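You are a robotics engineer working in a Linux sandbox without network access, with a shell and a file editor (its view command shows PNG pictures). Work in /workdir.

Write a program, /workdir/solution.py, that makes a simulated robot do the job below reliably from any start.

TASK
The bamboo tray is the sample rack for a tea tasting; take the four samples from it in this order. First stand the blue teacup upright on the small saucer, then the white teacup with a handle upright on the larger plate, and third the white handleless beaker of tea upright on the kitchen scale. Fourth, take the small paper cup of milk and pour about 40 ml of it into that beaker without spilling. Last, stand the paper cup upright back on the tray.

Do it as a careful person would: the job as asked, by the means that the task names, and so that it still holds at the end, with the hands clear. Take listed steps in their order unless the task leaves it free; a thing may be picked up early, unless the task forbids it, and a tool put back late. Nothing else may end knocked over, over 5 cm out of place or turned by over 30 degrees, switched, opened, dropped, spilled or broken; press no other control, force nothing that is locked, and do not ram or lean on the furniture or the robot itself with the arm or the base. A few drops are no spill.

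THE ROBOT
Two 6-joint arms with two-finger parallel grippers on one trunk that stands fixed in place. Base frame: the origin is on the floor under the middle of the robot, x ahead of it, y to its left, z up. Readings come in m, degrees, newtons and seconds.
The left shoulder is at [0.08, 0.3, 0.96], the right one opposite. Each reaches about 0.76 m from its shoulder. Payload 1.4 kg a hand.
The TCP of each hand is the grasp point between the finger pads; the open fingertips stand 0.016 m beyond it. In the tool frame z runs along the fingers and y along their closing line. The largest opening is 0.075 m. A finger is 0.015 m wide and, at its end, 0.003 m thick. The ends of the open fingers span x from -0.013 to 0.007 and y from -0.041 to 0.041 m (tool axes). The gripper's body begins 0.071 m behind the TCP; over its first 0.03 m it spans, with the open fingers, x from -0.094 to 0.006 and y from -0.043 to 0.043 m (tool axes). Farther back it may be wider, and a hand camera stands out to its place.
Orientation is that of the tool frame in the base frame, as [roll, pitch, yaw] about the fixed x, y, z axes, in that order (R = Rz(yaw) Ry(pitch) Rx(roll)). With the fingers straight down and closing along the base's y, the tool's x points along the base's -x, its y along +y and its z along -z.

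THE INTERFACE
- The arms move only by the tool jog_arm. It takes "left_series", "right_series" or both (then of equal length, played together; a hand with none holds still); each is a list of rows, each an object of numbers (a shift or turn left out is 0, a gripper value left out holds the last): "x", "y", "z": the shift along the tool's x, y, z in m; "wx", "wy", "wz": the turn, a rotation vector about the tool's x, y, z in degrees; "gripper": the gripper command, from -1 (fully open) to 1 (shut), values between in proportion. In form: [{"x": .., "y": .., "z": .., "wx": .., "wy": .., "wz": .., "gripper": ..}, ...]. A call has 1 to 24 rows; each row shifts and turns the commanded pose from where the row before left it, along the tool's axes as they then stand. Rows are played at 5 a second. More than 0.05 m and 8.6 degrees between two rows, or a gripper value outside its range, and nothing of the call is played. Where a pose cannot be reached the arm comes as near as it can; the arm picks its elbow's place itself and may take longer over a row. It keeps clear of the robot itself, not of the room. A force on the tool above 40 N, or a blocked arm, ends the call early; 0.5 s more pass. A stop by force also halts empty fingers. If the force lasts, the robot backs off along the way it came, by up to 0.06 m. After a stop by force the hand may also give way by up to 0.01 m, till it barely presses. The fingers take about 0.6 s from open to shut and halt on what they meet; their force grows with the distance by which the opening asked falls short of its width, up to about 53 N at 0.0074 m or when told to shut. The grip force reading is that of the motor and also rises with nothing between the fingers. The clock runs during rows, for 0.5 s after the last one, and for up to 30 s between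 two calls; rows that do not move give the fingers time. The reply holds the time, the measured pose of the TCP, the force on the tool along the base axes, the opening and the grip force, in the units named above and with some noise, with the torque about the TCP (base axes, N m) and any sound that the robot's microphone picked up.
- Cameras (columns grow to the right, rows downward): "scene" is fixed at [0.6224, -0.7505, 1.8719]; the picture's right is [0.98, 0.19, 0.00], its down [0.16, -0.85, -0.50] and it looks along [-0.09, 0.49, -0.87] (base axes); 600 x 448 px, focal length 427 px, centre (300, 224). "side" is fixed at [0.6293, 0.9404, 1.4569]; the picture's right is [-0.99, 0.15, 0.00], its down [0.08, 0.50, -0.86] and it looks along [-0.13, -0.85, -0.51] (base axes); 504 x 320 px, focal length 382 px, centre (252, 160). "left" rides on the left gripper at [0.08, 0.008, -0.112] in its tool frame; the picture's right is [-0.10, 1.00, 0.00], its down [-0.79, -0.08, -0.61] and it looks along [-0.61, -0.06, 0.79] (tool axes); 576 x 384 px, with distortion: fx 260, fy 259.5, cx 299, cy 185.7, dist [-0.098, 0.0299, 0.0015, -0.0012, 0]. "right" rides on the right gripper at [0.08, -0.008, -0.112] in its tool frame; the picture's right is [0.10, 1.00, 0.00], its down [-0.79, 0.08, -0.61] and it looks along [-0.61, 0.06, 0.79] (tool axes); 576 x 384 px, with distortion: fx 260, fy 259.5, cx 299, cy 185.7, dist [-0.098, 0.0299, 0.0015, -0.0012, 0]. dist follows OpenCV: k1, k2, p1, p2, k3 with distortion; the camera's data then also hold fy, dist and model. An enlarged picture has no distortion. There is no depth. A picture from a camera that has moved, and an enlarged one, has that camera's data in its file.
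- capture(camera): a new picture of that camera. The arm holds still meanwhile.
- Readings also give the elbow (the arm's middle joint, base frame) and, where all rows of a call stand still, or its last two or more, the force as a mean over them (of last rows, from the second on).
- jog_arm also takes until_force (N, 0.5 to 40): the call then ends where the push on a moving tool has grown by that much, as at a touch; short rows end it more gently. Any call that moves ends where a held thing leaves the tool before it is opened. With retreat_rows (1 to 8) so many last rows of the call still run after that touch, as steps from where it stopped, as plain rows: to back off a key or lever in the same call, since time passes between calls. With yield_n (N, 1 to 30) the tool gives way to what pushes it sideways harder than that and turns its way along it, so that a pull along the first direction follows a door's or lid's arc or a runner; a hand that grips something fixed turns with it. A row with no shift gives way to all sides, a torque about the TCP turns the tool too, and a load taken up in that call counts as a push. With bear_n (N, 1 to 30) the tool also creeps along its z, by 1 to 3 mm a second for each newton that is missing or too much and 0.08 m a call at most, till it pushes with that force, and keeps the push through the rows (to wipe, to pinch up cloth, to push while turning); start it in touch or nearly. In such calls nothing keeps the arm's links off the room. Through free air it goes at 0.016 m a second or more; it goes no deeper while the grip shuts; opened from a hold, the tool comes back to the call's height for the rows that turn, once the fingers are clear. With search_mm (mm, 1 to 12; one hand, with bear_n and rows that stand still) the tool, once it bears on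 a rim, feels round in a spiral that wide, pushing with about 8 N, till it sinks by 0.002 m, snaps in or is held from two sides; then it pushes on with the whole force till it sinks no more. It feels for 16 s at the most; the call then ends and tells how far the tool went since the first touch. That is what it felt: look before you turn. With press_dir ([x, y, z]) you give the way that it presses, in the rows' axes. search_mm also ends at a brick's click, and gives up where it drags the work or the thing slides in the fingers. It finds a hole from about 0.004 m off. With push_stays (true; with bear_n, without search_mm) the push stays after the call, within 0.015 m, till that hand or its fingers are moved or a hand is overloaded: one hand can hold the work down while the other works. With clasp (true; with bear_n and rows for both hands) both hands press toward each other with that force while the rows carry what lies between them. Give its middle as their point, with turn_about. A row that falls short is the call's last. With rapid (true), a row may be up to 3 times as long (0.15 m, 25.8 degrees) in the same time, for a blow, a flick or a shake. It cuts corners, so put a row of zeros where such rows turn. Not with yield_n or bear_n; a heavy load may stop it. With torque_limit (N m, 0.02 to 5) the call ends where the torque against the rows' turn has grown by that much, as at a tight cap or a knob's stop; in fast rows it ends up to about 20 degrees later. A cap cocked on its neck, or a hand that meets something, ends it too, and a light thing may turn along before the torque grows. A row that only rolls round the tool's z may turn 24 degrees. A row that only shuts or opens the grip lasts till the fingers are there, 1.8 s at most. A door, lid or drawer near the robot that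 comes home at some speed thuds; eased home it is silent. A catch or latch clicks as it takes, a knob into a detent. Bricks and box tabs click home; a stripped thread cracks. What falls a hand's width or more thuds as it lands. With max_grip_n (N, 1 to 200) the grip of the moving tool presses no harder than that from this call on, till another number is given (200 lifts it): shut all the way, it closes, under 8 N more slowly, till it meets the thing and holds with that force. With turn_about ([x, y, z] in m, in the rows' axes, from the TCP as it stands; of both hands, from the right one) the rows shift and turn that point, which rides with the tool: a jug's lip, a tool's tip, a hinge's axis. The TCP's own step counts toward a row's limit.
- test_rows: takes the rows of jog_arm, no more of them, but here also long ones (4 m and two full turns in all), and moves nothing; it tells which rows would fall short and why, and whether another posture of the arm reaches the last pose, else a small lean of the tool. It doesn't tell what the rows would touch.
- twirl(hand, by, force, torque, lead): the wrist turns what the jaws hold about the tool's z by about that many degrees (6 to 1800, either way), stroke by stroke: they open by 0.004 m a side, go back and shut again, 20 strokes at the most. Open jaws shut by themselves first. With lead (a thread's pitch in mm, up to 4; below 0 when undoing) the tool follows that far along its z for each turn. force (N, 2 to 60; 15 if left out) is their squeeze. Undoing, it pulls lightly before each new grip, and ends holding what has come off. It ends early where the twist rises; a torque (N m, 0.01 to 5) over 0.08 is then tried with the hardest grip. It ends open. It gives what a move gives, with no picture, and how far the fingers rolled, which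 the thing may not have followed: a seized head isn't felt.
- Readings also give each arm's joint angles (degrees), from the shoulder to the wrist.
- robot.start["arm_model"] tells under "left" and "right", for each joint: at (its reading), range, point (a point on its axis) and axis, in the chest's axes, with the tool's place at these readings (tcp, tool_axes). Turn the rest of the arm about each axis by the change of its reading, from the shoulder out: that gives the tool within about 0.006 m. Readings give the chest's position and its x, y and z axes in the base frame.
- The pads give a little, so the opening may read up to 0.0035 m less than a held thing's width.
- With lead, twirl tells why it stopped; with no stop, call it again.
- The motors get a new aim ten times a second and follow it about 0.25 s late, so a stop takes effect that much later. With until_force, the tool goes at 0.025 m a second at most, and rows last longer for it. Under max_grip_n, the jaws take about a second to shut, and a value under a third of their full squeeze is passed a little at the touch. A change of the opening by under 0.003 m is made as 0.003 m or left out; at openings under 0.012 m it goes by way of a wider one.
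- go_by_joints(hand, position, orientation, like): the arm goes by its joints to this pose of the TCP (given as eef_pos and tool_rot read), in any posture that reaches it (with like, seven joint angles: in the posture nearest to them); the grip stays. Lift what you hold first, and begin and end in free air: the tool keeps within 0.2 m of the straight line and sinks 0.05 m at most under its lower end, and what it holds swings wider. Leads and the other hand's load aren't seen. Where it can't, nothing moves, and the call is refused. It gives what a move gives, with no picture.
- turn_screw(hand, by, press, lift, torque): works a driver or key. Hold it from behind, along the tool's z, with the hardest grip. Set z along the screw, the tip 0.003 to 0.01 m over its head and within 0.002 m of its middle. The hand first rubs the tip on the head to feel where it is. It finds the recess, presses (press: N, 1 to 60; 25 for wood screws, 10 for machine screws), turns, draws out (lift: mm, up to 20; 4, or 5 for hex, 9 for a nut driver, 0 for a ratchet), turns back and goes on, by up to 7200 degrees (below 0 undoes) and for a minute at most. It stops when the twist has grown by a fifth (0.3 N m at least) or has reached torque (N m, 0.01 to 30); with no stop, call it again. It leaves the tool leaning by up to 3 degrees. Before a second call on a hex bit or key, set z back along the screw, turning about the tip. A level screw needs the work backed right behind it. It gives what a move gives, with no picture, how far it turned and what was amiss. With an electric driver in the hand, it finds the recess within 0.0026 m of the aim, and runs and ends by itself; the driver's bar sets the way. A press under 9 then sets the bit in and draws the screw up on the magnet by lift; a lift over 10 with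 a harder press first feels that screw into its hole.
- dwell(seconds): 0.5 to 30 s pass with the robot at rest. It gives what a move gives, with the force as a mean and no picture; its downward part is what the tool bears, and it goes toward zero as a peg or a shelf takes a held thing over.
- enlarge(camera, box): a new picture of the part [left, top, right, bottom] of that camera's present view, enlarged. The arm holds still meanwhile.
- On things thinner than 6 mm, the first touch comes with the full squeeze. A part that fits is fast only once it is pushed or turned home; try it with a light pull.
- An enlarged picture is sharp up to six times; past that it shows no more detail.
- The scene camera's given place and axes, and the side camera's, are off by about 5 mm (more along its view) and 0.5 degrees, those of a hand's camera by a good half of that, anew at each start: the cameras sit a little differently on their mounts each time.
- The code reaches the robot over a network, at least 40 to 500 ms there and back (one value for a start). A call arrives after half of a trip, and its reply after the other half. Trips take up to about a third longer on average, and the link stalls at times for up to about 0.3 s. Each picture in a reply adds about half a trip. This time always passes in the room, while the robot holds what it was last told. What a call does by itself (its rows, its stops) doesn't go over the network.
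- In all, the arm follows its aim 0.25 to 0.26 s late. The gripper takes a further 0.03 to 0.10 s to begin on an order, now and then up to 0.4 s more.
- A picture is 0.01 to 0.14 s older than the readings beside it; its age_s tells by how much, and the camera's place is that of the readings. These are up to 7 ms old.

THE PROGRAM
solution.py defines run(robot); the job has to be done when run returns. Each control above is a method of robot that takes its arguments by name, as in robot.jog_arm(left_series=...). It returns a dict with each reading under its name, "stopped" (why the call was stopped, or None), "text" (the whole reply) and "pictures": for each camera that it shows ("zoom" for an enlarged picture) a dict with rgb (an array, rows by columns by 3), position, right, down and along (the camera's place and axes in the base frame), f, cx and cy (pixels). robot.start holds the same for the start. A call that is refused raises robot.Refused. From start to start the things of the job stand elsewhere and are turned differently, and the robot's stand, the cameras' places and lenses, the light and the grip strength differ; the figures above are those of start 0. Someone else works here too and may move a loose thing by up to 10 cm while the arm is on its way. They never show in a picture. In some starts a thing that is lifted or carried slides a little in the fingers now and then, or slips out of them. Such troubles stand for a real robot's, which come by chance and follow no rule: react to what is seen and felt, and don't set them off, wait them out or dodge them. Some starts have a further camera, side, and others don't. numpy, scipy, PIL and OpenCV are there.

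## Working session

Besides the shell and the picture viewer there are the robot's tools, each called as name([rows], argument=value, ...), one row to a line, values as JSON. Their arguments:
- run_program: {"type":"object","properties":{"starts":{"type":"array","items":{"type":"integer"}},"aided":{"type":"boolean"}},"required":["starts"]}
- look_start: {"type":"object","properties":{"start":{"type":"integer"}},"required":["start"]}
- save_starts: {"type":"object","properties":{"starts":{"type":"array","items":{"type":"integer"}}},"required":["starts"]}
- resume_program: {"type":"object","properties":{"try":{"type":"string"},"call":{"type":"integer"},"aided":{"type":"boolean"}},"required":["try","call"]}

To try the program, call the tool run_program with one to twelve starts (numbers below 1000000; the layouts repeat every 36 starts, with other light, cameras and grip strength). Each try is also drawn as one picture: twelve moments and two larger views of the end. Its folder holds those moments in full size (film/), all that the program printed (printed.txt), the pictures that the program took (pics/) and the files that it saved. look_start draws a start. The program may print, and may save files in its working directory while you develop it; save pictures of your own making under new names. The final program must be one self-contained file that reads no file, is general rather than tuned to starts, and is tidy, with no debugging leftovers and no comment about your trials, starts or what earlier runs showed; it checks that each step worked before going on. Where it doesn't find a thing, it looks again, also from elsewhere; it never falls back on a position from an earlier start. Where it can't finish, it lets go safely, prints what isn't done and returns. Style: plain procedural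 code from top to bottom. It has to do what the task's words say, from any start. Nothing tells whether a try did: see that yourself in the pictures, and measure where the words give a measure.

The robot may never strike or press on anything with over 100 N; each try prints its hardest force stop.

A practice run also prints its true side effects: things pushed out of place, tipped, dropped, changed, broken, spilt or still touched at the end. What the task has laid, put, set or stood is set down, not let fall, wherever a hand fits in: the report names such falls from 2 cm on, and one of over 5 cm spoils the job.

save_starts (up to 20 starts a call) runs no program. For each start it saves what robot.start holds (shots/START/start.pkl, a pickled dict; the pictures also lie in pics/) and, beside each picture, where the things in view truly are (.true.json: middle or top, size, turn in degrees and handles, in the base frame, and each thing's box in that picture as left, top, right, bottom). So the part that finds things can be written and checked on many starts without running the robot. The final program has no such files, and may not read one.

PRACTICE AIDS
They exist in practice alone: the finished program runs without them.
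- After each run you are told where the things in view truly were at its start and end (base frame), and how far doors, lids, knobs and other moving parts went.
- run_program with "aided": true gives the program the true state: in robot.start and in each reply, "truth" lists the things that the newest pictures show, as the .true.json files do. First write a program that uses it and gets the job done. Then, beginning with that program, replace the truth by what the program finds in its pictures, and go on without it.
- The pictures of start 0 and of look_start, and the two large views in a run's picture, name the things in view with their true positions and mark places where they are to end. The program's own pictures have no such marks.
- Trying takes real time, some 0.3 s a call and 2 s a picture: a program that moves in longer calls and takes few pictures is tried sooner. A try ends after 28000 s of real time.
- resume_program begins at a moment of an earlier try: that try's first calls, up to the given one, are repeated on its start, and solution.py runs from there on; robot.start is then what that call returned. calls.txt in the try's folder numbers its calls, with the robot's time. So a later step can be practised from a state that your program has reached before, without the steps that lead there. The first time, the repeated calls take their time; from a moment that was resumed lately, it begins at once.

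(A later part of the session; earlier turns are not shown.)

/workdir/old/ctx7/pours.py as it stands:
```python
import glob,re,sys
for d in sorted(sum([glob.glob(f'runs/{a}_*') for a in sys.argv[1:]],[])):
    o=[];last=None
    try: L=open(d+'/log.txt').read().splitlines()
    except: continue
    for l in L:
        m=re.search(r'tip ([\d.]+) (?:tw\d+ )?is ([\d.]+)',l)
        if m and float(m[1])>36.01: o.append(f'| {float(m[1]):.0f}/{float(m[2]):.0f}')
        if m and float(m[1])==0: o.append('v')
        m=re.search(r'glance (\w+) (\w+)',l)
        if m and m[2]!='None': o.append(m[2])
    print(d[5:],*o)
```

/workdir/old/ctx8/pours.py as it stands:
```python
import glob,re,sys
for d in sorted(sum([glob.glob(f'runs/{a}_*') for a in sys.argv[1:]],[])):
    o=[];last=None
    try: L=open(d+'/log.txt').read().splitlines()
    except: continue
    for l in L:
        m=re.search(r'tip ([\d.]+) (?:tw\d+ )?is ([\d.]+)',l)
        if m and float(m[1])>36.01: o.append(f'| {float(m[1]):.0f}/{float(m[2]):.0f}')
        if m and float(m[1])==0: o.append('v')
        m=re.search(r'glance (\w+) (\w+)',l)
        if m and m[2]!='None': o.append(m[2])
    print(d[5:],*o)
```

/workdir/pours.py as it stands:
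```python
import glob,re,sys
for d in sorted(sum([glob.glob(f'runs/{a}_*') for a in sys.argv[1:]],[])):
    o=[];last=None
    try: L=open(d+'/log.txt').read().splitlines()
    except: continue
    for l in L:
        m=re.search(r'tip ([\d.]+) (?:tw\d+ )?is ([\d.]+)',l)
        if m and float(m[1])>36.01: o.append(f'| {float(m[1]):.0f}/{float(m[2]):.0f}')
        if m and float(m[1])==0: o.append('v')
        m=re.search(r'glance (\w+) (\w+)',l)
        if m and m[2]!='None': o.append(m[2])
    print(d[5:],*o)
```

```bash
cd /workdir; python3 pours.py 028 | cut -c1-250; for s in 217 253 289 325 49 85 47 83 225 52; do echo $s $(grep -E "tip 6[0-9]" runs/028_start$s/log.txt | head -1 | cut -d']' -f2-); done; grep -n -E "PICK|PUT|tip |Interr|!!| hold|lowered|shut|REJ" runs/028_start217/log.txt | sed -n '/PICK white/,/PICK paper/p' | cut -c1-175
```

```text
028_start217 300 300 300 300 300 300 | 45/44 300 300 300 | 52/51 300 300 300 | 58/58 300 300 300 | 64/64 306 316 318 321 322 322 322 | 67/67 327 336 v 342 342 342
028_start225 300 300 300 300 300 300 | 45/44 300 300 300 | 52/52 300 300 300 | 58/57 300 300 300 | 64/63 v 321 323 323 323 | 60/60 319 323 323 323 | 62/62 319 323 323 323 | 66/65 320 325 326 329 329 329 | 68/67 328 334 336 v 340 340 337 340 340 340
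028_start253 300 300 300 300 300 300 | 45/44 300 300 300 | 52/51 300 300 300 | 58/58 300 300 300 | 64/64 302 309 312 315 318 320 324 324 324 | 67/66 322 329 331 335 335 334 335 332 335 335 335 | 68/68 332 335 336 v 338 341 341 341
028_start289 300 300 300 300 300 300 | 45/44 300 300 300 | 52/51 300 300 300 | 58/57 300 300 300 | 64/63 300 307 309 311 313 315 318 315 318 318 318 | 68/68 319 329 331 335 335 335 | 69/68 332 334 336 v 342 343 343 340 343 343 343
028_start325 300 300 300 300 300 300 | 45/44 300 300 300 | 52/51 300 300 300 | 58/57 300 300 300 | 64/63 302 311 313 315 318 320 321 325 325 325 | 66/66 324 328 330 333 336 v 341 341 341
028_start47 300 300 300 300 300 300 | 45/44 300 300 300 | 52/51 300 300 300 | 58/58 300 300 300 | 64/63 303 314 317 319 322 322 322 | 67/66 322 331 333 337 v 334 334 337 337 337
028_start49 300 300 300 300 300 300 | 45/44 300 300 300 | 52/51 300 300 300 | 58/58 300 300 300 | 64/63 305 315 317 320 320 320 | 67/67 326 333 337 v 342 340 342 342 342
028_start52 300 300 300 300 300 300 | 45/45 300 300 300 | 52/52 300 300 300 | 58/58 300 300 300 | 64/64 301 308 310 311 312 315 315 315 | 68/69 323 335 340 v 345 345 345
028_start83 300 300 300 300 300 300 | 45/44 300 300 300 | 52/51 300 300 300 | 58/58 300 300 300 | 64/63 305 315 317 320 321 321 321 | 67/67 323 332 336 v 334 337 337 337
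028_start85 300 300 300 300 300 300 | 45/44 300 300 300 | 52/51 300 300 300 | 58/57 300 300 300 | 64/63 307 320 324 324 324 | 67/67 329 341 v 343 343 343
217 tip 63.7 tw20 is 63.9 w6.5 room 45 lip[ 1 -17 57] true lip[ -3 -21 60] 64
253 tip 63.7 tw12 is 63.5 w5.5 room 19 lip[ 3 -17 42] true lip[ 5 -17 44] 63
289 tip 63.7 tw12 is 63.0 w6.9 room 23 lip[ 3 -14 42] true lip[ 0 -17 44] 62
325 tip 63.7 tw28 is 63.2 w7.3 room 41 lip[ 2 -17 35] true lip[ 4 -18 38] 63
49 tip 63.7 tw12 is 63.4 w5.1 room 30 lip[ 0 -15 48] true lip[ 0 -16 54] 64
85 tip 63.7 tw28 is 63.2 w6.2 room 48 lip[ 6 -22 38] true lip[ 11 -21 42] 64
47 tip 63.7 tw8 is 63.2 w5.7 room 38 lip[ -1 -14 48] true lip[ -1 -16 54] 64
83 tip 63.7 tw20 is 63.4 w5.6 room 52 lip[ -2 -17 53] true lip[ -6 -20 56] 63
225 tip 63.7 tw20 is 63.3 w7.4 room 48 lip[ 0 -19 41] true lip[ -1 -21 47] 64
52 tip 63.7 tw12 is 63.6 w6.5 room 39 lip[ 4 -18 45] true lip[ 2 -18 42] 63
70:[138 210s] PICK white teacup
76:[157 242s]  shut r room 27 p[632  35 971] pitch 32 lag[ 3 -2  5] r[-0.1 -0.8 -0.4] w8.0
78:[159 244s]  hold r room 22 p[629  33 981] pitch 32 lag[ -6  -4 -25] r[-1.3  3.9 -0.3] w6.8 cup[649   2 923] tilt 2.0 true[647  -9 920] 2
79:[159 244s] PUT plate
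82:[163 249s]  hold r room 17 p[629  33 982] pitch 34 lag[ -6  -4 -16] r[-0.7  3.4 -0.3] w6.8 cup[649  -1 926] tilt 1.1 true[647 -11 925] 1
87:[175 264s]   sight ov28 white teacup d [ 2  2 -6] tilt [ 4.1 -0.9] q0.56 s0.82 m0.00 REJECTED
89:[175 264s]  hold r room 40 p[641 -49 995] pitch 32 lag[ -4   4 -17] r[-0.1  2.3  0.5] w4.2 cup[660 -84 926] tilt 5.2 true[658 -92 924] 5
90:[178 269s] PUT BACK
94:[183 274s]  hold r room 44 p[ 640  -49 1000] pitch 28 lag[ -5  -3 -37] r[-1.1  4.9 -0.3] w4.2 cup[663 -85 934] tilt 1.6 true[660 -95 933] 1
100:[193 286s]  hold r room 37 p[638  10 994] pitch 27 lag[ -5  -4 -20] r[-1.3  3.5 -0.2] w4.2 cup[665 -22 926] tilt 1.2 true[663 -34 926] 1
101:[199 295s]  lowered miss [ 2  1 -1] r room 37 p[638  10 982] pitch 26 lag[3 0 3] r[ 0.6 -0.8 -0.1] w4.2 cup[666 -22 915] tilt 1.0 true[664 -34 915] 2
103:[206 309s] PICK white teacup
109:[226 342s]  shut r room 26 p[649   8 975] pitch 31 lag[ 4 -5  8] r[-0.3 -1.4 -0.8] w6.8
111:[228 344s]  hold r room 21 p[646   7 984] pitch 32 lag[ -6  -3 -26] r[-0.9  4.1 -0.3] w6.5 cup[667 -27 928] tilt 1.5 true[663 -37 926] 2
112:[228 344s] PUT plate
115:[231 348s]  hold r room 18 p[645   8 984] pitch 33 lag[ -7  -1 -16] r[-1.   2.9 -0. ] w6.5 cup[665 -26 927] tilt 0.5 true[661 -33 925] 2
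121:[240 359s]  hold r room 36 p[653 -74 992] pitch 33 lag[ -6   0 -33] r[-0.9  4.9 -0.1] w6.5 cup[ 669 -108  936] tilt 1.2 true[ 665 -116  935] 2
127:[247 368s]  hold r room 42 p[ 666 -152  993] pitch 33 lag[ -7   1 -34] r[-0.2  5.  -0.1] w6.5 cup[ 680 -188  938] tilt 1.9 true[ 676 -196  938] 1
135:[258 382s]  hold r room 31 p[ 696 -227  991] pitch 32 lag[ -8   2 -20] r[ 0.3  3.3 -0.1] w6.5 cup[ 709 -265  937] tilt 0.3 true[ 703 -272  937] 2
139:[263 387s]   sight ov45 white teacup d [ 0  0 10] tilt [-0.2 -1. ] q0.60 s0.77 m0.00 REJECTED
140:[263 387s]  hold r room 28 p[ 704 -247  993] pitch 32 lag[ -7   2 -19] r[ 0.5  3.5 -0.1] w6.5 cup[ 717 -286  938] tilt 1.3 true[ 711 -292  939] 3
141:[268 396s]  lowered miss [ 2  0 -2] r room 35 p[ 705 -247  969] pitch 31 lag[3 1 3] r[-0.1 -1.3  0.1] w6.5 cup[ 719 -285  914] tilt 1.3 true[ 714 -292  914] 4
143:[278 412s] PICK beaker
148:[293 438s]  shut l room 40 p[664 214 983] pitch 33 lag[1 0 8] r[-0.7 -0.6  0. ] w8.7
150:[299 445s]  hold l room 41 p[663 215 990] pitch 33 lag[ -9   2 -22] r[1.5 4.2 0. ] w7.6 cup[654 175 921] tilt 1.9 true[651 158 917] 4
151:[299 445s] PUT scale
154:[302 449s]  hold l room 37 p[665 215 995] pitch 34 lag[ -9   2 -22] r[1.8 3.7 0.3] w7.6 cup[653 175 927] tilt 1.2 true[652 158 923] 3
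160:[309 457s]  hold l room 44 p[ 657  262 1004] pitch 35 lag[ -7   0 -35] r[ 1.2  5.5 -0.2] w6.8 cup[657 219 936] tilt 2.8 true[654 203 928] 7
164:[314 464s]  hold l room 42 p[ 650  281 1003] pitch 38 lag[ -9   0 -30] r[ 1.1  5.1 -0.3] w6.8 cup[649 235 934] tilt 2.5 true[649 220 928] 6
170:[327 479s]  hold l room 43 p[ 647  344 1010] pitch 38 lag[ -8  -1 -34] r[ 0.4  5.6 -0.4] w6.8 cup[653 303 940] tilt 2.4 true[652 285 935] 5
174:[333 486s]  hold l room 42 p[ 647  362 1004] pitch 38 lag[-11   0 -21] r[ 0.4  4.5 -0.3] w6.1 cup[657 316 938] tilt 2.8 true[660 302 927] 9
180:[343 499s]  hold l room 28 p[ 656  409 1004] pitch 39 lag[-11  -2 -22] r[ 0.   4.8 -0.8] w6.1 cup[677 368 935] tilt 7.8 true[672 351 926] 8
182:[345 502s] PUT BACK
186:[348 505s]  hold l room 2 p[ 644  424 1008] pitch 47 lag[-10  -2 -20] r[-0.1  4.5 -0.3] w5.7 cup[664 385 937] tilt 3.6 true[663 368 930] 5
190:[355 514s]  hold l room 9 p[ 623  415 1008] pitch 50 lag[ -8   3 -19] r[0.2 4.  0.3] w4.9 cup[646 375 931] tilt 4.0 true[645 361 924] 5
195:[368 530s]  hold l room 26 p[ 586  375 1012] pitch 53 lag[ -9   4 -26] r[0.2 4.9 0.6] w4.9 cup[600 332 936] tilt 0.7 true[601 319 932] 2
201:[377 541s]  hold l room 26 p[ 597  314 1012] pitch 52 lag[ -9   5 -14] r[0.7 3.7 0.4] w4.9 cup[603 270 935] tilt 1.8 true[604 256 931] 3
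203:[378 544s] PUT BACK
207:[381 546s]  hold l room 13 p[ 605  299 1011] pitch 53 lag[ -9   5 -15] r[0.6 3.2 0.4] w4.9 cup[608 254 934] tilt 0.8 true[609 241 931] 2
213:[391 559s]   sight ov69 beaker d [-1 -1 10] tilt [-3.  -1.8] q0.59 s0.77 m0.00 REJECTED
214:[391 559s]  hold l room 21 p[ 600  225 1005] pitch 52 lag[ -8   5 -28] r[1.7 4.7 0.1] w4.9 cup[601 180 930] tilt 3.0 true[602 167 923] 3
218:[395 564s]  hold l room 18 p[ 605  224 1004] pitch 52 lag[ -9   6 -14] r[1.3 3.3 0.3] w4.9 cup[605 180 929] tilt 3.2 true[606 166 923] 3
219:[399 571s]  lowered miss [-1  1  4] l room 24 p[604 224 995] pitch 51 lag[-1  1  3] r[ 0.2 -0.6 -0. ] w4.9 cup[605 180 920] tilt 3.6 true[605 165 915] 4
221:[408 586s] PICK beaker
226:[427 616s]  shut l room 48 p[626 218 983] pitch 34 lag[-1 -1 -1] r[-0.4  0.5 -0.3] w8.4
229:[430 620s]  hold l room 49 p[624 219 994] pitch 34 lag[-10   3 -27] r[1.9 4.2 0. ] w8.4 cup[604 184 928] tilt 2.0 true[602 167 926] 1
230:[430 620s] PUT scale
234:[435 626s]  hold l room 48 p[624 219 998] pitch 34 lag[ -8   2 -15] r[1.5 3.1 0.1] w8.4 cup[603 185 931] tilt 2.6 true[603 166 931] 2
236:[440 635s]   !! jog_arm stopped in row 3 (left hand): the held thing left the tool; the comman None
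238:[449 649s] PICK beaker
243:[464 675s]  shut l room 50 p[630 247 982] pitch 31 lag[1 1 9] r[-0.4 -1.  -0.1] w9.9
246:[468 679s]  hold l room 52 p[629 247 993] pitch 32 lag[-11   2 -31] r[ 1.4  5.2 -0.2] w6.8 cup[625 206 925] tilt 2.8 true[623 187 921] 4
247:[468 679s] PUT scale
251:[472 685s]  hold l room 50 p[ 628  247 1001] pitch 34 lag[-10   2 -17] r[1.3 3.6 0.1] w6.8 cup[623 205 935] tilt 1.4 true[622 187 932] 4
257:[483 698s]  hold l room 53 p[ 626  311 1001] pitch 36 lag[-10   1 -38] r[ 0.9  5.9 -0. ] w6.8 cup[626 266 934] tilt 1.8 true[627 251 932] 3
263:[498 716s]  hold l room 49 p[ 637  378 1006] pitch 34 lag[-11  -2 -23] r[ 0.4  4.4 -0.5] w6.8 cup[645 334 940] tilt 1.6 true[645 318 937] 3
270:[512 732s]  hold l room 36 p[ 658  443 1003] pitch 34 lag[-11  -3 -21] r[-0.3  4.5 -0.3] w6.5 cup[676 404 933] tilt 2.6 true[675 385 929] 5
275:[518 739s]  hold l room 9 p[ 669  476 1005] pitch 37 lag[ -9  -4 -22] r[-0.5  4.1 -0.5] w6.5 cup[688 437 935] tilt 0.8 true[689 419 933] 3
276:[528 753s]  lowered miss [-1  0 -1] l room 17 p[667 475 998] pitch 37 lag[-1  0  3] r[-0. -0. -0.] w6.5 cup[686 437 927] tilt 0.0 true[686 420 927] 3
282:[542 774s] PICK paper cup
```

```bash
cd /workdir && grep -n -E "PICK|PUT|tip |Interr|!!| hold|lowered|shut|REJ|step|survey" runs/028_start49/log.txt | sed -n '/PICK paper/,$p' | cut -c1-185 | head -24
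```

```text
142:[261 363s] PICK paper cup
147:[278 394s]  shut l room 67 p[ 481   38 1006] pitch 30 lag[ 0 -1  5] r[-0.1 -0.7  0.1] w7.0
149:[281 397s]  hold l room 68 p[ 481   39 1015] pitch 29 lag[ -4   1 -11] r[0.5 1.8 0.3] w5.9 cup[494  67 924] tilt 2.0 true[497  60 923] 2
150:[282 399s]    step [494  70 925] miss [0 1 2] w5.9
152:[283 399s]  hold l room 68 p[ 480   40 1017] pitch 29 lag[ -4   3 -10] r[0.5 1.6 0.1] w5.9 cup[495  70 927] tilt 0.7 true[498  63 926] 2
153:[284 403s]   !! jog_arm stopped in row 3 (left hand): the held thing left the tool; the comman None
154:[293 417s] survey ov44 lost [] tray[-4  5] plate[-2  3] sauce[-1 -2] scale[-3  9] blue [-6  3] white[-1  2] beake[-4 14] paper[-6 13]
155:[293 417s] PICK paper cup
160:[312 449s]  shut l room 64 p[ 527   93 1009] pitch 30 lag[ 1  1 -2] r[ 0.3 -0.   0.3] w5.9
162:[315 452s]  hold l room 64 p[ 527   93 1019] pitch 30 lag[ -3   3 -10] r[-0.   1.5  0. ] w5.1 cup[542 123 923] tilt 3.0 true[545 112 923] 3
163:[318 456s]    step [538 126 935] miss [ 0  0 -2] w5.1
165:[319 456s]  hold l room 62 p[ 526   93 1028] pitch 33 lag[-3  3 -5] r[-0.1  1.2 -0.2] w5.1 cup[538 126 932] tilt 0.4 true[543 113 934] 0
166:[323 462s]    step [541 144 935] miss [-1  1 -1] w5.1
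167:[326 465s]    step [545 162 935] miss [0 1 2] w5.1
168:[327 467s]    step [551 180 935] miss [-1  0  1] w5.1
169:[329 469s]    step [559 195 935] miss [-4  2  3] w5.1
171:[330 469s]  hold l room 64 p[ 548  163 1034] pitch 32 lag[ -6   0 -12] r[ 0.6  2.1 -0.1] w5.1 cup[555 197 938] tilt 0.1 true[560 182 941] 0
172:[332 473s]    step [570 211 927] miss [0 1 3] w5.1
173:[336 477s]    step [582 225 923] miss [1 0 2] w5.1
174:[337 478s]    step [595 238 938] miss [ 0 -1 -2] w5.1
175:[339 481s]    step [608 250 938] miss [ 1 -1 -2] w5.1
177:[340 481s]  hold l room 53 p[ 606  215 1032] pitch 32 lag[-5  0 -6] r[-0.2  0.9 -0.1] w5.1 cup[610 249 937] tilt 0.9 true[615 235 939] 1
178:[341 483s]    step [622 263 938] miss [ 1 -1 -1] w5.1
179:[343 485s]    step [636 276 938] miss [ 1 -1  0] w5.1
```

```bash
cd /workdir && cat build.sh && sh build.sh && wc solution.py && awk 'length>120' solution.py | head; python -m pyflakes solution.py 2>&1 | head; grep -n -i "twist\|dbg\|truth\|debug\|trial" solution.py | head -20
```

```text
cd /workdir; cat p1_base.py p2_vision.py p2b_display.py p3_plan.py p4_arm.py p5_job.py "$@" > solution.py; python3 -m pyflakes solution.py 2>/dev/null; python3 -c "import solution"
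 1419  9212 69201 solution.py
python3.13: No module named pyflakes
```

```bash
cd /workdir && cat p1_base.py p2_vision.py
```

```text
"""Serve a tea tasting: three cups go from the tray to their places, then 40 ml of milk into the beaker.

Every cup is carried by a pinch of its rim. A fixed camera finds the things, the hand's camera guides the
fingers, and the scale's display meters the milk. Lengths are in metres, and a pose is a 4 x 4 matrix.
"""
import cv2
import numpy as np
from scipy.ndimage import map_coordinates
from scipy.spatial.transform import Rotation

UP = np.array([0.0, 0.0, 1.0])
COUNTER, FRONT_EDGE = .91, .31

# Round things as (radius, height) from foot to rim; flat things as half length, half width, corner radius, height.
TEACUP = [(.022, 0), (.022, .006), (.0255, .009), (.0325, .015), (.037, .022), (.040, .030), (.0415, .039),
          (.0425, .050), (.043, .061)]
PROFILE = {
    'blue teacup': TEACUP,
    'white teacup': TEACUP,
    'beaker': [(.040, 0), (.0435, .003), (.045, .009), (.0457, .040), (.0465, .0775)],
    'paper cup': [(.0266, 0), (.0374, .094), (.0392, .0965)],
    'saucer': [(.061, .0155)],
    'plate': [(.0992, .0195)],
}
SLAB = {'scale': (.085, .110, .020, .018), 'tray': (.181, .159, .030, .016)}
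CUPS = ('blue teacup', 'beaker', 'white teacup', 'paper cup')
FLATS = ('plate', 'saucer', 'tray', 'scale')
THINGS = ('tray',) + CUPS + FLATS  # the tray twice: to tell where the cups are, and then with the cups masked out
HANDLE = np.array([[.052, 0, .052], [.062, 0, .049], [.066, 0, .040], [.061, 0, .030], [.050, 0, .024]])

# For what a cup may stand on: the height of its seat, and how far from the middle a cup may stand.
SEAT = {'saucer': (.004, .012), 'plate': (.006, .035), 'scale': (.018, .040), 'tray': (.006, .100)}


# ---------------------------------------------------------------- geometry

def unit(v):
    return v / np.linalg.norm(v, axis=-1, keepdims=True)


def spin(vectors):
    vectors = np.asarray(vectors, float)
    return Rotation.from_rotvec(vectors.reshape(-1, 3)).as_matrix().reshape(vectors.shape + (3,))


def spin_about(axis, degrees):
    return spin(np.radians(degrees)[..., None] * np.eye(3)['xyz'.index(axis)])


def turn_of(R):
    return Rotation.from_matrix(R).as_rotvec()


def frame(position=(0, 0, 0), R=np.eye(3)):
    position = np.asarray(position, float)
    T = np.zeros(np.broadcast_shapes(position.shape[:-1], R.shape[:-2]) + (4, 4))
    T[..., :3, :3], T[..., :3, 3], T[..., 3, 3] = R, position, 1
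    return T


def origin(T):
    return T[..., :3, 3]


def axes(T):
    return T[..., :3, :3]


def shifted(T, shift):
    return frame(origin(T) + shift, axes(T))


def apply(T, points):
    return points @ np.swapaxes(axes(T), -1, -2) + origin(T)[..., None, :]


def heading_of(v):
    return np.degrees(np.arctan2(v[..., 1], v[..., 0]))


def tilt_of(T):
    return np.degrees(np.arccos(np.clip(T[2, 2], -1, 1)))


def apart(A, B):
    return np.linalg.norm((origin(A) - origin(B))[..., :2], axis=-1)


def angle_between(A, B):
    return np.degrees(np.linalg.norm(turn_of(axes(A).T @ axes(B))))


def upright(T):
    return frame(origin(T), spin_about('z', heading_of(T[:3, 0])))


def tool_axes(heading, pitch):
    """The tool pointing along a heading and so many degrees below level, with its fingers side by side."""
    return spin_about('z', heading) @ spin_about('y', pitch + 90)


def grid(*values):
    return [v.ravel() for v in np.meshgrid(*values, indexing='ij')]


def circle(count):
    angles = np.arange(count) * 2 * np.pi / count
    return np.column_stack([np.cos(angles), np.sin(angles), 0 * angles])


# ---------------------------------------------------------------- pictures

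DISPLAY = np.array([[-.031, -.074, .018], [.031, -.074, .018], [.031, -.098, .018], [-.031, -.098, .018]])
RANDOM = np.random.default_rng(0)


def project(pic, points):
    seen = (points - pic['position']) @ np.column_stack([pic['right'], pic['down'], pic['along']])
    x, y = np.moveaxis(seen[..., :2] / np.maximum(seen[..., 2:], .01), -1, 0)
    if 'dist' in pic:
        k1, k2, p1, p2 = pic['dist'][:4]
        r = np.minimum(x * x + y * y, 4)
        g = 1 + k1 * r + k2 * r * r
        x, y = x * g + 2 * p1 * x * y + p2 * (r + 2 * x * x), y * g + p1 * (r + 2 * y * y) + 2 * p2 * x * y
    return np.stack([pic['cx'] - .5 + pic['f'] * x, pic['cy'] - .5 + pic.get('fy', pic['f']) * y], -1)


def rays(pic, pixels):
    K = np.array([[pic['f'], 0, pic['cx'] - .5], [0, pic.get('fy', pic['f']), pic['cy'] - .5], [0, 0, 1]])
    x = cv2.undistortPoints(np.array(pixels, float).reshape(-1, 1, 2), K,
                            np.array(pic.get('dist', np.zeros(5)), float)).reshape(-1, 2)
    return unit(pic['along'] + x[:, :1] * pic['right'] + x[:, 1:] * pic['down'])


def sample(image, pixels):
    return map_coordinates(image, [pixels[..., 1], pixels[..., 0]], order=1, mode='nearest')


def prepared(pic):
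    """Add a picture's brightness and hues, with its whitest part taken as white, and a mask of what is in view."""
    rgb = cv2.GaussianBlur(pic['rgb'].astype(np.float32), (0, 0), .7) + 12
    pale = rgb[::2, ::2].min(2)
    white = rgb[::2, ::2][pale >= np.percentile(pale, 97)].mean(0)
    r, g, b = np.moveaxis(rgb / white, -1, 0)
    clear = np.zeros(r.shape, bool)
    clear[3:-3, 3:-3] = True
    features = np.dstack([.7 * np.log((r + g + b) / 3), np.log(r / b), 1.5 * np.log(r / g)])
    return dict(pic, features=features, clear=clear)


def masked(pic, bodies):
    """The picture without what these convex bodies hide."""
    hidden = np.zeros(pic['clear'].shape, np.uint8)
    for body in bodies:
        if ((body - pic['position']) @ pic['along']).min() > .01:
            cv2.fillConvexPoly(hidden, cv2.convexHull(project(pic, body).round().astype(np.int32)), 1)
    return dict(pic, clear=pic['clear'] & (cv2.dilate(hidden, np.ones((7, 7), np.uint8)) == 0))


def cup_points(name):
    """Points all over a cup, in its own frame."""
    radii, heights = np.transpose(PROFILE[name])
    rings = [circle(12) * np.interp(h, heights, radii) + h * UP for h in np.linspace(0, heights[-1], 5)]
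    return np.vstack(rings + [HANDLE] * ('teacup' in name))


def cells(pic, pixels):
    h, w = pic['clear'].shape
    return (pixels[..., 1] + .5).clip(0, h - 1).astype(int), (pixels[..., 0] + .5).clip(0, w - 1).astype(int)


def colour_map(pic, name):
    """How well each pixel's colour suits a thing, from 0 to 1."""
    light, warm, red = np.moveaxis(pic['features'] / [.7, 1, 1.5], -1, 0)
    grey = np.interp(warm, [-.45, -.25, .24, .38], [0, 1, 1, 0])
    if name == 'blue teacup':
        suits = np.interp(warm, [-.45, -.2], [1, 0])
    elif name == 'tray':
        wood = np.clip(np.median(np.append(red[warm > .25], .23)), .16, .24)
        suits = np.interp(warm, [.1, .22], [0, 1]) * np.interp(red - wood, [-.085, -.025], [1, 0])
    elif name == 'scale':
        suits = grey * np.interp(light, [-1.1, -.6], [1, .5])
    else:
        suits = grey * np.interp(light, [-1.2, -.8], [0, 1])
    return np.where(pic['clear'], suits, .4)


def edge_map(pic, blur):
    """The products of each pixel's gradients: xx, xy and yy."""
    smooth = cv2.GaussianBlur(pic['features'], (0, 0), blur)
    gx, gy = (cv2.Sobel(smooth, -1, *d, scale=blur * .4) for d in ((1, 0), (0, 1)))
    return [cv2.transform(product, np.ones((1, 3))) for product in (gx * gx, gx * gy, gy * gy)]


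def slab_outline(name):
    a, b, r, h = SLAB[name]
    points, tangents = [], []
    for normal in circle(4):
        tangent, half = np.cross(UP, normal), np.array([a, b, 0])
        points += [normal * half + t * tangent * (half - r) + (h - .002) * UP for t in np.linspace(-.95, .95, 10)]
        tangents += [tangent] * 10
    if name == 'scale':
        for p, q, count in zip(DISPLAY, np.roll(DISPLAY, -1, 0), (4, 2, 4, 2)):
            points += [p + (q - p) * (i + .5) / count for i in range(count)]
            tangents += [unit(q - p)] * count
    return np.array(points), np.array(tangents)


def outline(name, eye):
    """Points and tangents of the edges that a thing shows to an eye, in the thing's own frame."""
    if name in SLAB:
        return slab_outline(name)
    profile = np.array(PROFILE[name])
    facing, distance = np.arctan2(eye[1], eye[0]), np.hypot(eye[0], eye[1])
    r, h = profile[-1]
    near, low = np.linspace(-1.2, 1.2, 14), np.linspace(-1, 1, 9)
    if name not in CUPS:
        rings = [(r, h, np.linspace(0, 2 * np.pi, 48, endpoint=False))]
    else:
        steep = np.arctan2(eye[2] - profile[:, 1], distance * np.cos(low)[:, None] - profile[:, 0])
        rings = [(*profile[steep.argmax(1)].T, low)]
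        rings.append((r - .0025 * np.clip(5 * (eye[2] - h) / distance, 0, 1), h, near))
        if eye[2] > h:
            rings.append((r, h, np.linspace(1.45, 2 * np.pi - 1.45, 24)))
    points, tangents = [], []
    for r, h, angles in rings:
        c, s = np.cos(facing + angles), np.sin(facing + angles)
        points.append(np.column_stack([r * c, r * s, h + 0 * c]))
        tangents.append(np.column_stack([-s, c, 0 * c]))
    for (r0, h0), (r1, h1) in zip(profile, profile[1:]):
        slope = (r1 - r0) / (h1 - h0)
        graze = (r0 + slope * (eye[2] - h0)) / distance
        if h1 < .01 or h1 - h0 < .004 or abs(graze) > .9:
            continue
        count = max(1, int((h1 - h0) / .005))
        t = (np.arange(count)[:, None] + .5) / count
        for angle in facing + np.array([-1, 1]) * np.arccos(graze):
            out = np.array([np.cos(angle), np.sin(angle), 0])
            points.append((r0 + t * (r1 - r0)) * out + (h0 + t * (h1 - h0)) * UP)
            tangents.append(np.tile(slope * out + UP, (count, 1)))
    return np.vstack(points), np.vstack(tangents)


def surface(name, eye):
    """Points where a thing shows its own colour to an eye, and points round a flat thing where it doesn't."""
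    if name in SLAB:
        a, b, _, h = SLAB[name]
        square = circle(12) / np.abs(circle(12)).max(1, keepdims=True)
        inside, outside = ([a - .028, b - .04, 0], .025) if name == 'scale' else ([a - .01, b - .01, 0], .012)
        return square * inside + h * UP, square * [a + outside, b + outside, 0] + h / 2 * UP
    radii, heights = np.transpose(PROFILE[name])
    if name not in CUPS:
        return circle(12) * .75 * radii[-1] + .7 * heights[-1] * UP, circle(12) * (radii[-1] + .025)
    angles, parts = grid(heading_of(eye) + np.linspace(-54, 54, 4), [.45, .6, .75, .9])
    out = spin_about('z', angles)[:, :, 0]
    return out * np.interp(parts * heights[-1], heights, radii)[:, None] + parts[:, None] * heights[-1] * UP, None


def eye_of(pic, T):
    return (pic['position'] - origin(T)) @ axes(T)


def drawn(pic, T, points, tangents):
    """An outline's pixels and its normals in a picture."""
    pixels = project(pic, apply(T, points))
    step = project(pic, apply(T, points + 1e-4 * tangents)) - pixels + 1e-9
    return pixels, unit(step[..., ::-1] * [1, -1])


def edge_strength(pic, edges, pixels, normals):
    """How clearly an edge with these normals runs through these pixels, from 0 to 1."""
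    at, (c, s) = cells(pic, pixels), np.moveaxis(normals, -1, 0)
    xx, xy, yy = (product[at] for product in edges)
    across = c * c * xx + 2 * c * s * xy + s * s * yy
    edge = np.maximum(np.sqrt(np.abs(across)) - np.sqrt(np.abs(xx + yy - across)), 0)
    return np.where(pic['clear'][at], edge / (edge + .12), .3)


def match(pic, name, poses, colours, edges):
    """How well the picture shows a thing at each of these poses, by its colour and its outline."""
    eyes = np.einsum('ni,nij->nj', pic['position'] - origin(poses), axes(poses))
    eye = np.median([np.hypot(eyes[:, 0], eyes[:, 1]), 0 * eyes[:, 1], eyes[:, 2]], axis=1)
    if name not in SLAB:
        poses = poses @ frame(R=spin_about('z', heading_of(eyes)))
    inside, outside = surface(name, eye)
    weight = .8 if name == 'tray' else .5
    score = weight * colours[cells(pic, project(pic, apply(poses, inside)))].mean(-1)
    likely = score >= (.3 if name == 'blue teacup' else .6) * score.max()
    if outside is not None:
        score[likely] -= (weight - .2) * colours[cells(pic, project(pic, apply(poses[likely], outside)))].mean(-1)
    score[likely] += edge_strength(pic, edges, *drawn(pic, poses[likely], *outline(name, eye))).mean(-1)
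    return score


def nudged(T, pivot, steps):
    """Poses that differ from T by these shifts and turns, which are given in the frame pivot."""
    return pivot @ frame(steps[:, :3], spin(steps[:, 3:])) @ np.linalg.inv(pivot) @ T


def search(pic, name, T, pivot, spread):
    """The pose near T that the picture shows best, by ever narrower sampling, and its score."""
    colours, tries = colour_map(pic, name), RANDOM.normal(size=(2400, 6))
    size = np.max(spread[:3]) * pic['f'] / np.linalg.norm(origin(T) - pic['position'])
    for part in (.4, .2, .1, .05):
        poses = nudged(T, pivot, tries * spread)
        score = match(pic, name, poses, colours, edge_map(pic, np.clip(size * part / 2, 1.2, 5)))
        score -= .005 * (tries ** 2 * (spread > 0)).sum(1)
        tries = np.repeat(tries[np.argsort(-score)[:30]], 30, axis=0) + part * RANDOM.normal(size=(900, 6))
    return poses[score.argmax()], score.max()


def refine(pic, name, T0, pivot, spread):
    """Fit the outline to the edges; gives the pose, the part of the edges that agree and the part in view."""
    T, v = T0, np.zeros(6)
    for reach in (5, 4, 3, 3):
        points, tangents = outline(name, eye_of(pic, T))
        pixels, normals = drawn(pic, T, points, tangents)
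        s = np.arange(-reach - 1, reach + 1.1, .5)
        across = pixels[:, None] + s[:, None] * normals[:, None]
        strip = np.dstack([sample(pic['features'][..., i], across) for i in range(3)])
        rise = np.linalg.norm(strip[:, 4:] - strip[:, :-4], axis=2)
        i = (rise / (rise + .3) * np.exp(-.6 * (s[2:-2] / reach) ** 2))[:, 1:-1].argmax(1) + 1
        a, b, c = (rise[np.arange(len(i)), i + k] for k in (-1, 0, 1))
        offset = s[i + 2] + .5 * np.clip((a - c) / (2 * np.minimum(a - 2 * b + c, -1e-6)), -1, 1)
        edges, seen = pixels + offset[:, None] * normals, pic['clear'][cells(pic, pixels)]
        weight = seen * np.clip((b - .02) / .08, 0, 1)
        for _ in range(4):
            poses = nudged(T0, pivot, (v + 1e-3 * np.eye(7, 6, -1)) * spread)
            errors = ((project(pic, apply(poses, points)) - edges) * normals).sum(-1)
            T, error, J = poses[0], errors[0], (errors[1:] - errors[0]) / 1e-3
            w = weight / (1 + (error / (.25 * reach)) ** 2) / 2
            v = v - np.linalg.solve((J * w) @ J.T + np.eye(6), J @ (w * error) + v)
    tolerance = max(1.3, .001 * pic['f'] / np.linalg.norm(origin(T) - pic['position']))
    agreeing = (np.abs(error) < tolerance) & (weight > .3)
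    return T, agreeing.sum() / max(seen.sum(), 1), seen.mean()


def lies_on(things, goal, position, margin=0):
    local = (position - origin(things[goal])) @ axes(things[goal])
    if goal in SLAB:
        return np.all(np.abs(local[:2]) < np.array(SLAB[goal][:2]) - margin)
    return np.hypot(*local[:2]) < PROFILE[goal][-1][0] - margin


def standing(pic, things, name, T):
    """Slide a pose along the line of sight until the thing stands on whatever lies under it."""
    top = (SLAB.get(name) or PROFILE[name][-1])[-1]
    sight = origin(T) + top * UP - pic['position']
    for goal, (seat, _) in SEAT.items():
        seated = shifted(T, sight * (COUNTER + seat - T[2, 3]) / sight[2])
        if name in CUPS and goal in things and lies_on(things, goal, origin(seated)):
            return seated
    return shifted(T, sight * (COUNTER - T[2, 3]) / sight[2])


def details(pic, name, poses):
    """From 0 to 1, how well a cup shows a pale inner wall and its drink, or the scale a green display."""
    if name in CUPS:
        r, h = PROFILE[name][-1]
        away = r * unit((origin(poses) - pic['position']) * [1, 1, 0])
        at = cells(pic, project(pic, origin(poses) + h * UP + np.multiply.outer([.7, -.2, -.45, -.7], away)))
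        light, warm, _ = np.moveaxis(pic['features'][at], -1, 0)
        darker = light[0] - light[1:].min(0)
        drink = {'beaker': darker > .1, 'paper cup': darker < .42}.get(name, darker > .32)
        return np.where(pic['clear'][at].all(0), (light[0] > -.75) * (np.abs(warm[0]) < .25) * (.8 + .2 * drink), .9)
    if name == 'scale':
        points = .75 * DISPLAY + .25 * np.roll(DISPLAY, 2, 0)
        red = [pic['features'][cells(pic, project(pic, apply(poses, points * [1, end, 1])))][..., 2] for end in (1, -1)]
        return np.interp(np.median(red[1] - red[0], axis=-1), [-.05, .05], [.6, 1])
    return np.ones(poses.shape[:-2])


def locate(pic, things, name, T):
    """The merit and the pose of a standing thing near T; the merit is 0 if the picture doesn't show it there."""
    spread = np.array([.008, .008, .001, 0, 0, .06 * (name in SLAB)])
    T, score = search(pic, name, T, T, spread)
    T, agreement, seen = refine(pic, name, T, T, spread + [0, 0, .008, 0, 0, 0])
    merit = score + agreement - .9 - .4 * seen
    return max(merit, 0) * (agreement > .5 and seen > .35), standing(pic, things, name, T)


def find(pic, known, name, expected):
    """Search the counter for a thing, clear of the known ones and first of all near where it is expected."""
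    step, turns = (.016, 20) if name in SLAB else (.005, 1)
    x, y, turn = grid(np.arange(.33, .9, step), np.arange(-.65, .7, step), np.arange(turns) * 180 / turns)
    poses = frame(np.column_stack([x, y, 0 * x + COUNTER + .006 * (name in CUPS)]), spin_about('z', turn))
    for other, T in known.items():
        if (other in CUPS) == (name in CUPS):
            poses = poses[apart(poses, T) > (.06 if name in CUPS else .13)]
    score = match(pic, name, poses, colour_map(pic, name), edge_map(pic, np.clip(step * pic['f'] / 2.5, 1.2, 3)))
    if name in CUPS:
        score *= details(pic, name, poses)
    if expected is not None:
        score -= .3 * (apart(poses, expected) > .15)
    fits = []
    for _ in range(4):
        best = poses[score.argmax()]
        score[apart(poses, best) < .04] = -1
        for turn in {'scale': (0, 180), 'tray': (0, 90)}.get(name, (0,)):
            merit, T = locate(pic, known, name, best @ frame(R=spin_about('z', turn)))
            fits.append((merit + details(pic, name, T) - 1, T))
    return max(fits, key=lambda fit: fit[0])


def cup_bodies(things):
    return [apply(T, cup_points(name)[:60]) for name, T in things.items() if name in CUPS]


def without(things, *names):
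    return {name: T for name, T in things.items() if name not in names}


def turned_to_handle(pic, things, name):
    """A teacup's pose with its x axis towards the handle."""
    T, pic = things[name], masked(pic, cup_bodies(without(things, name)))
    turned = T @ frame(R=spin_about('z', np.arange(0, 360, 3)))
    pixels, normals = drawn(pic, turned, HANDLE, np.gradient(HANDLE, axis=0))
    half = .0045 * pic['f'] / np.linalg.norm(origin(T) - pic['position'])
    edges, at = edge_map(pic, max(.8, half / 4)), cells(pic, pixels)
    sides = np.minimum(*(edge_strength(pic, edges, pixels + side * half * normals, normals) for side in (-1, 1)))
    score = colour_map(pic, name)[at] * (sides + .15) - .18
    behind = turned[:, :2, 0] @ (pic['position'] - origin(T))[:2] < 0
    hidden = ~masked(pic, cup_bodies({name: T}))['clear'][at] & behind[:, None]
    return turned[np.where(hidden, 0, score).sum(1).argmax()]


def recognise(pic, things, names, elsewhere=True):
    """Update these things from a picture, each where it last stood or else elsewhere; gives those not seen."""
    lost = []
    for name in names:
        view = pic if name in CUPS else masked(pic, cup_bodies(things))
        merit, T = locate(view, things, name, things[name]) if name in things else (0, None)
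        if merit:
            things[name] = T
        else:
            lost.append(name)
    for name in lost * elsewhere:
        known = without(things, *lost)
        expected = things.get(name, things.get('tray') if name in CUPS else None)
        merit, T = find(masked(pic, cup_bodies(known)), known, name, expected)
        if merit > .3:
            things[name] = T
            lost.remove(name)
    for name in set(names) - set(lost):
        things[name] = standing(pic, things, name, things[name])
    return lost
```

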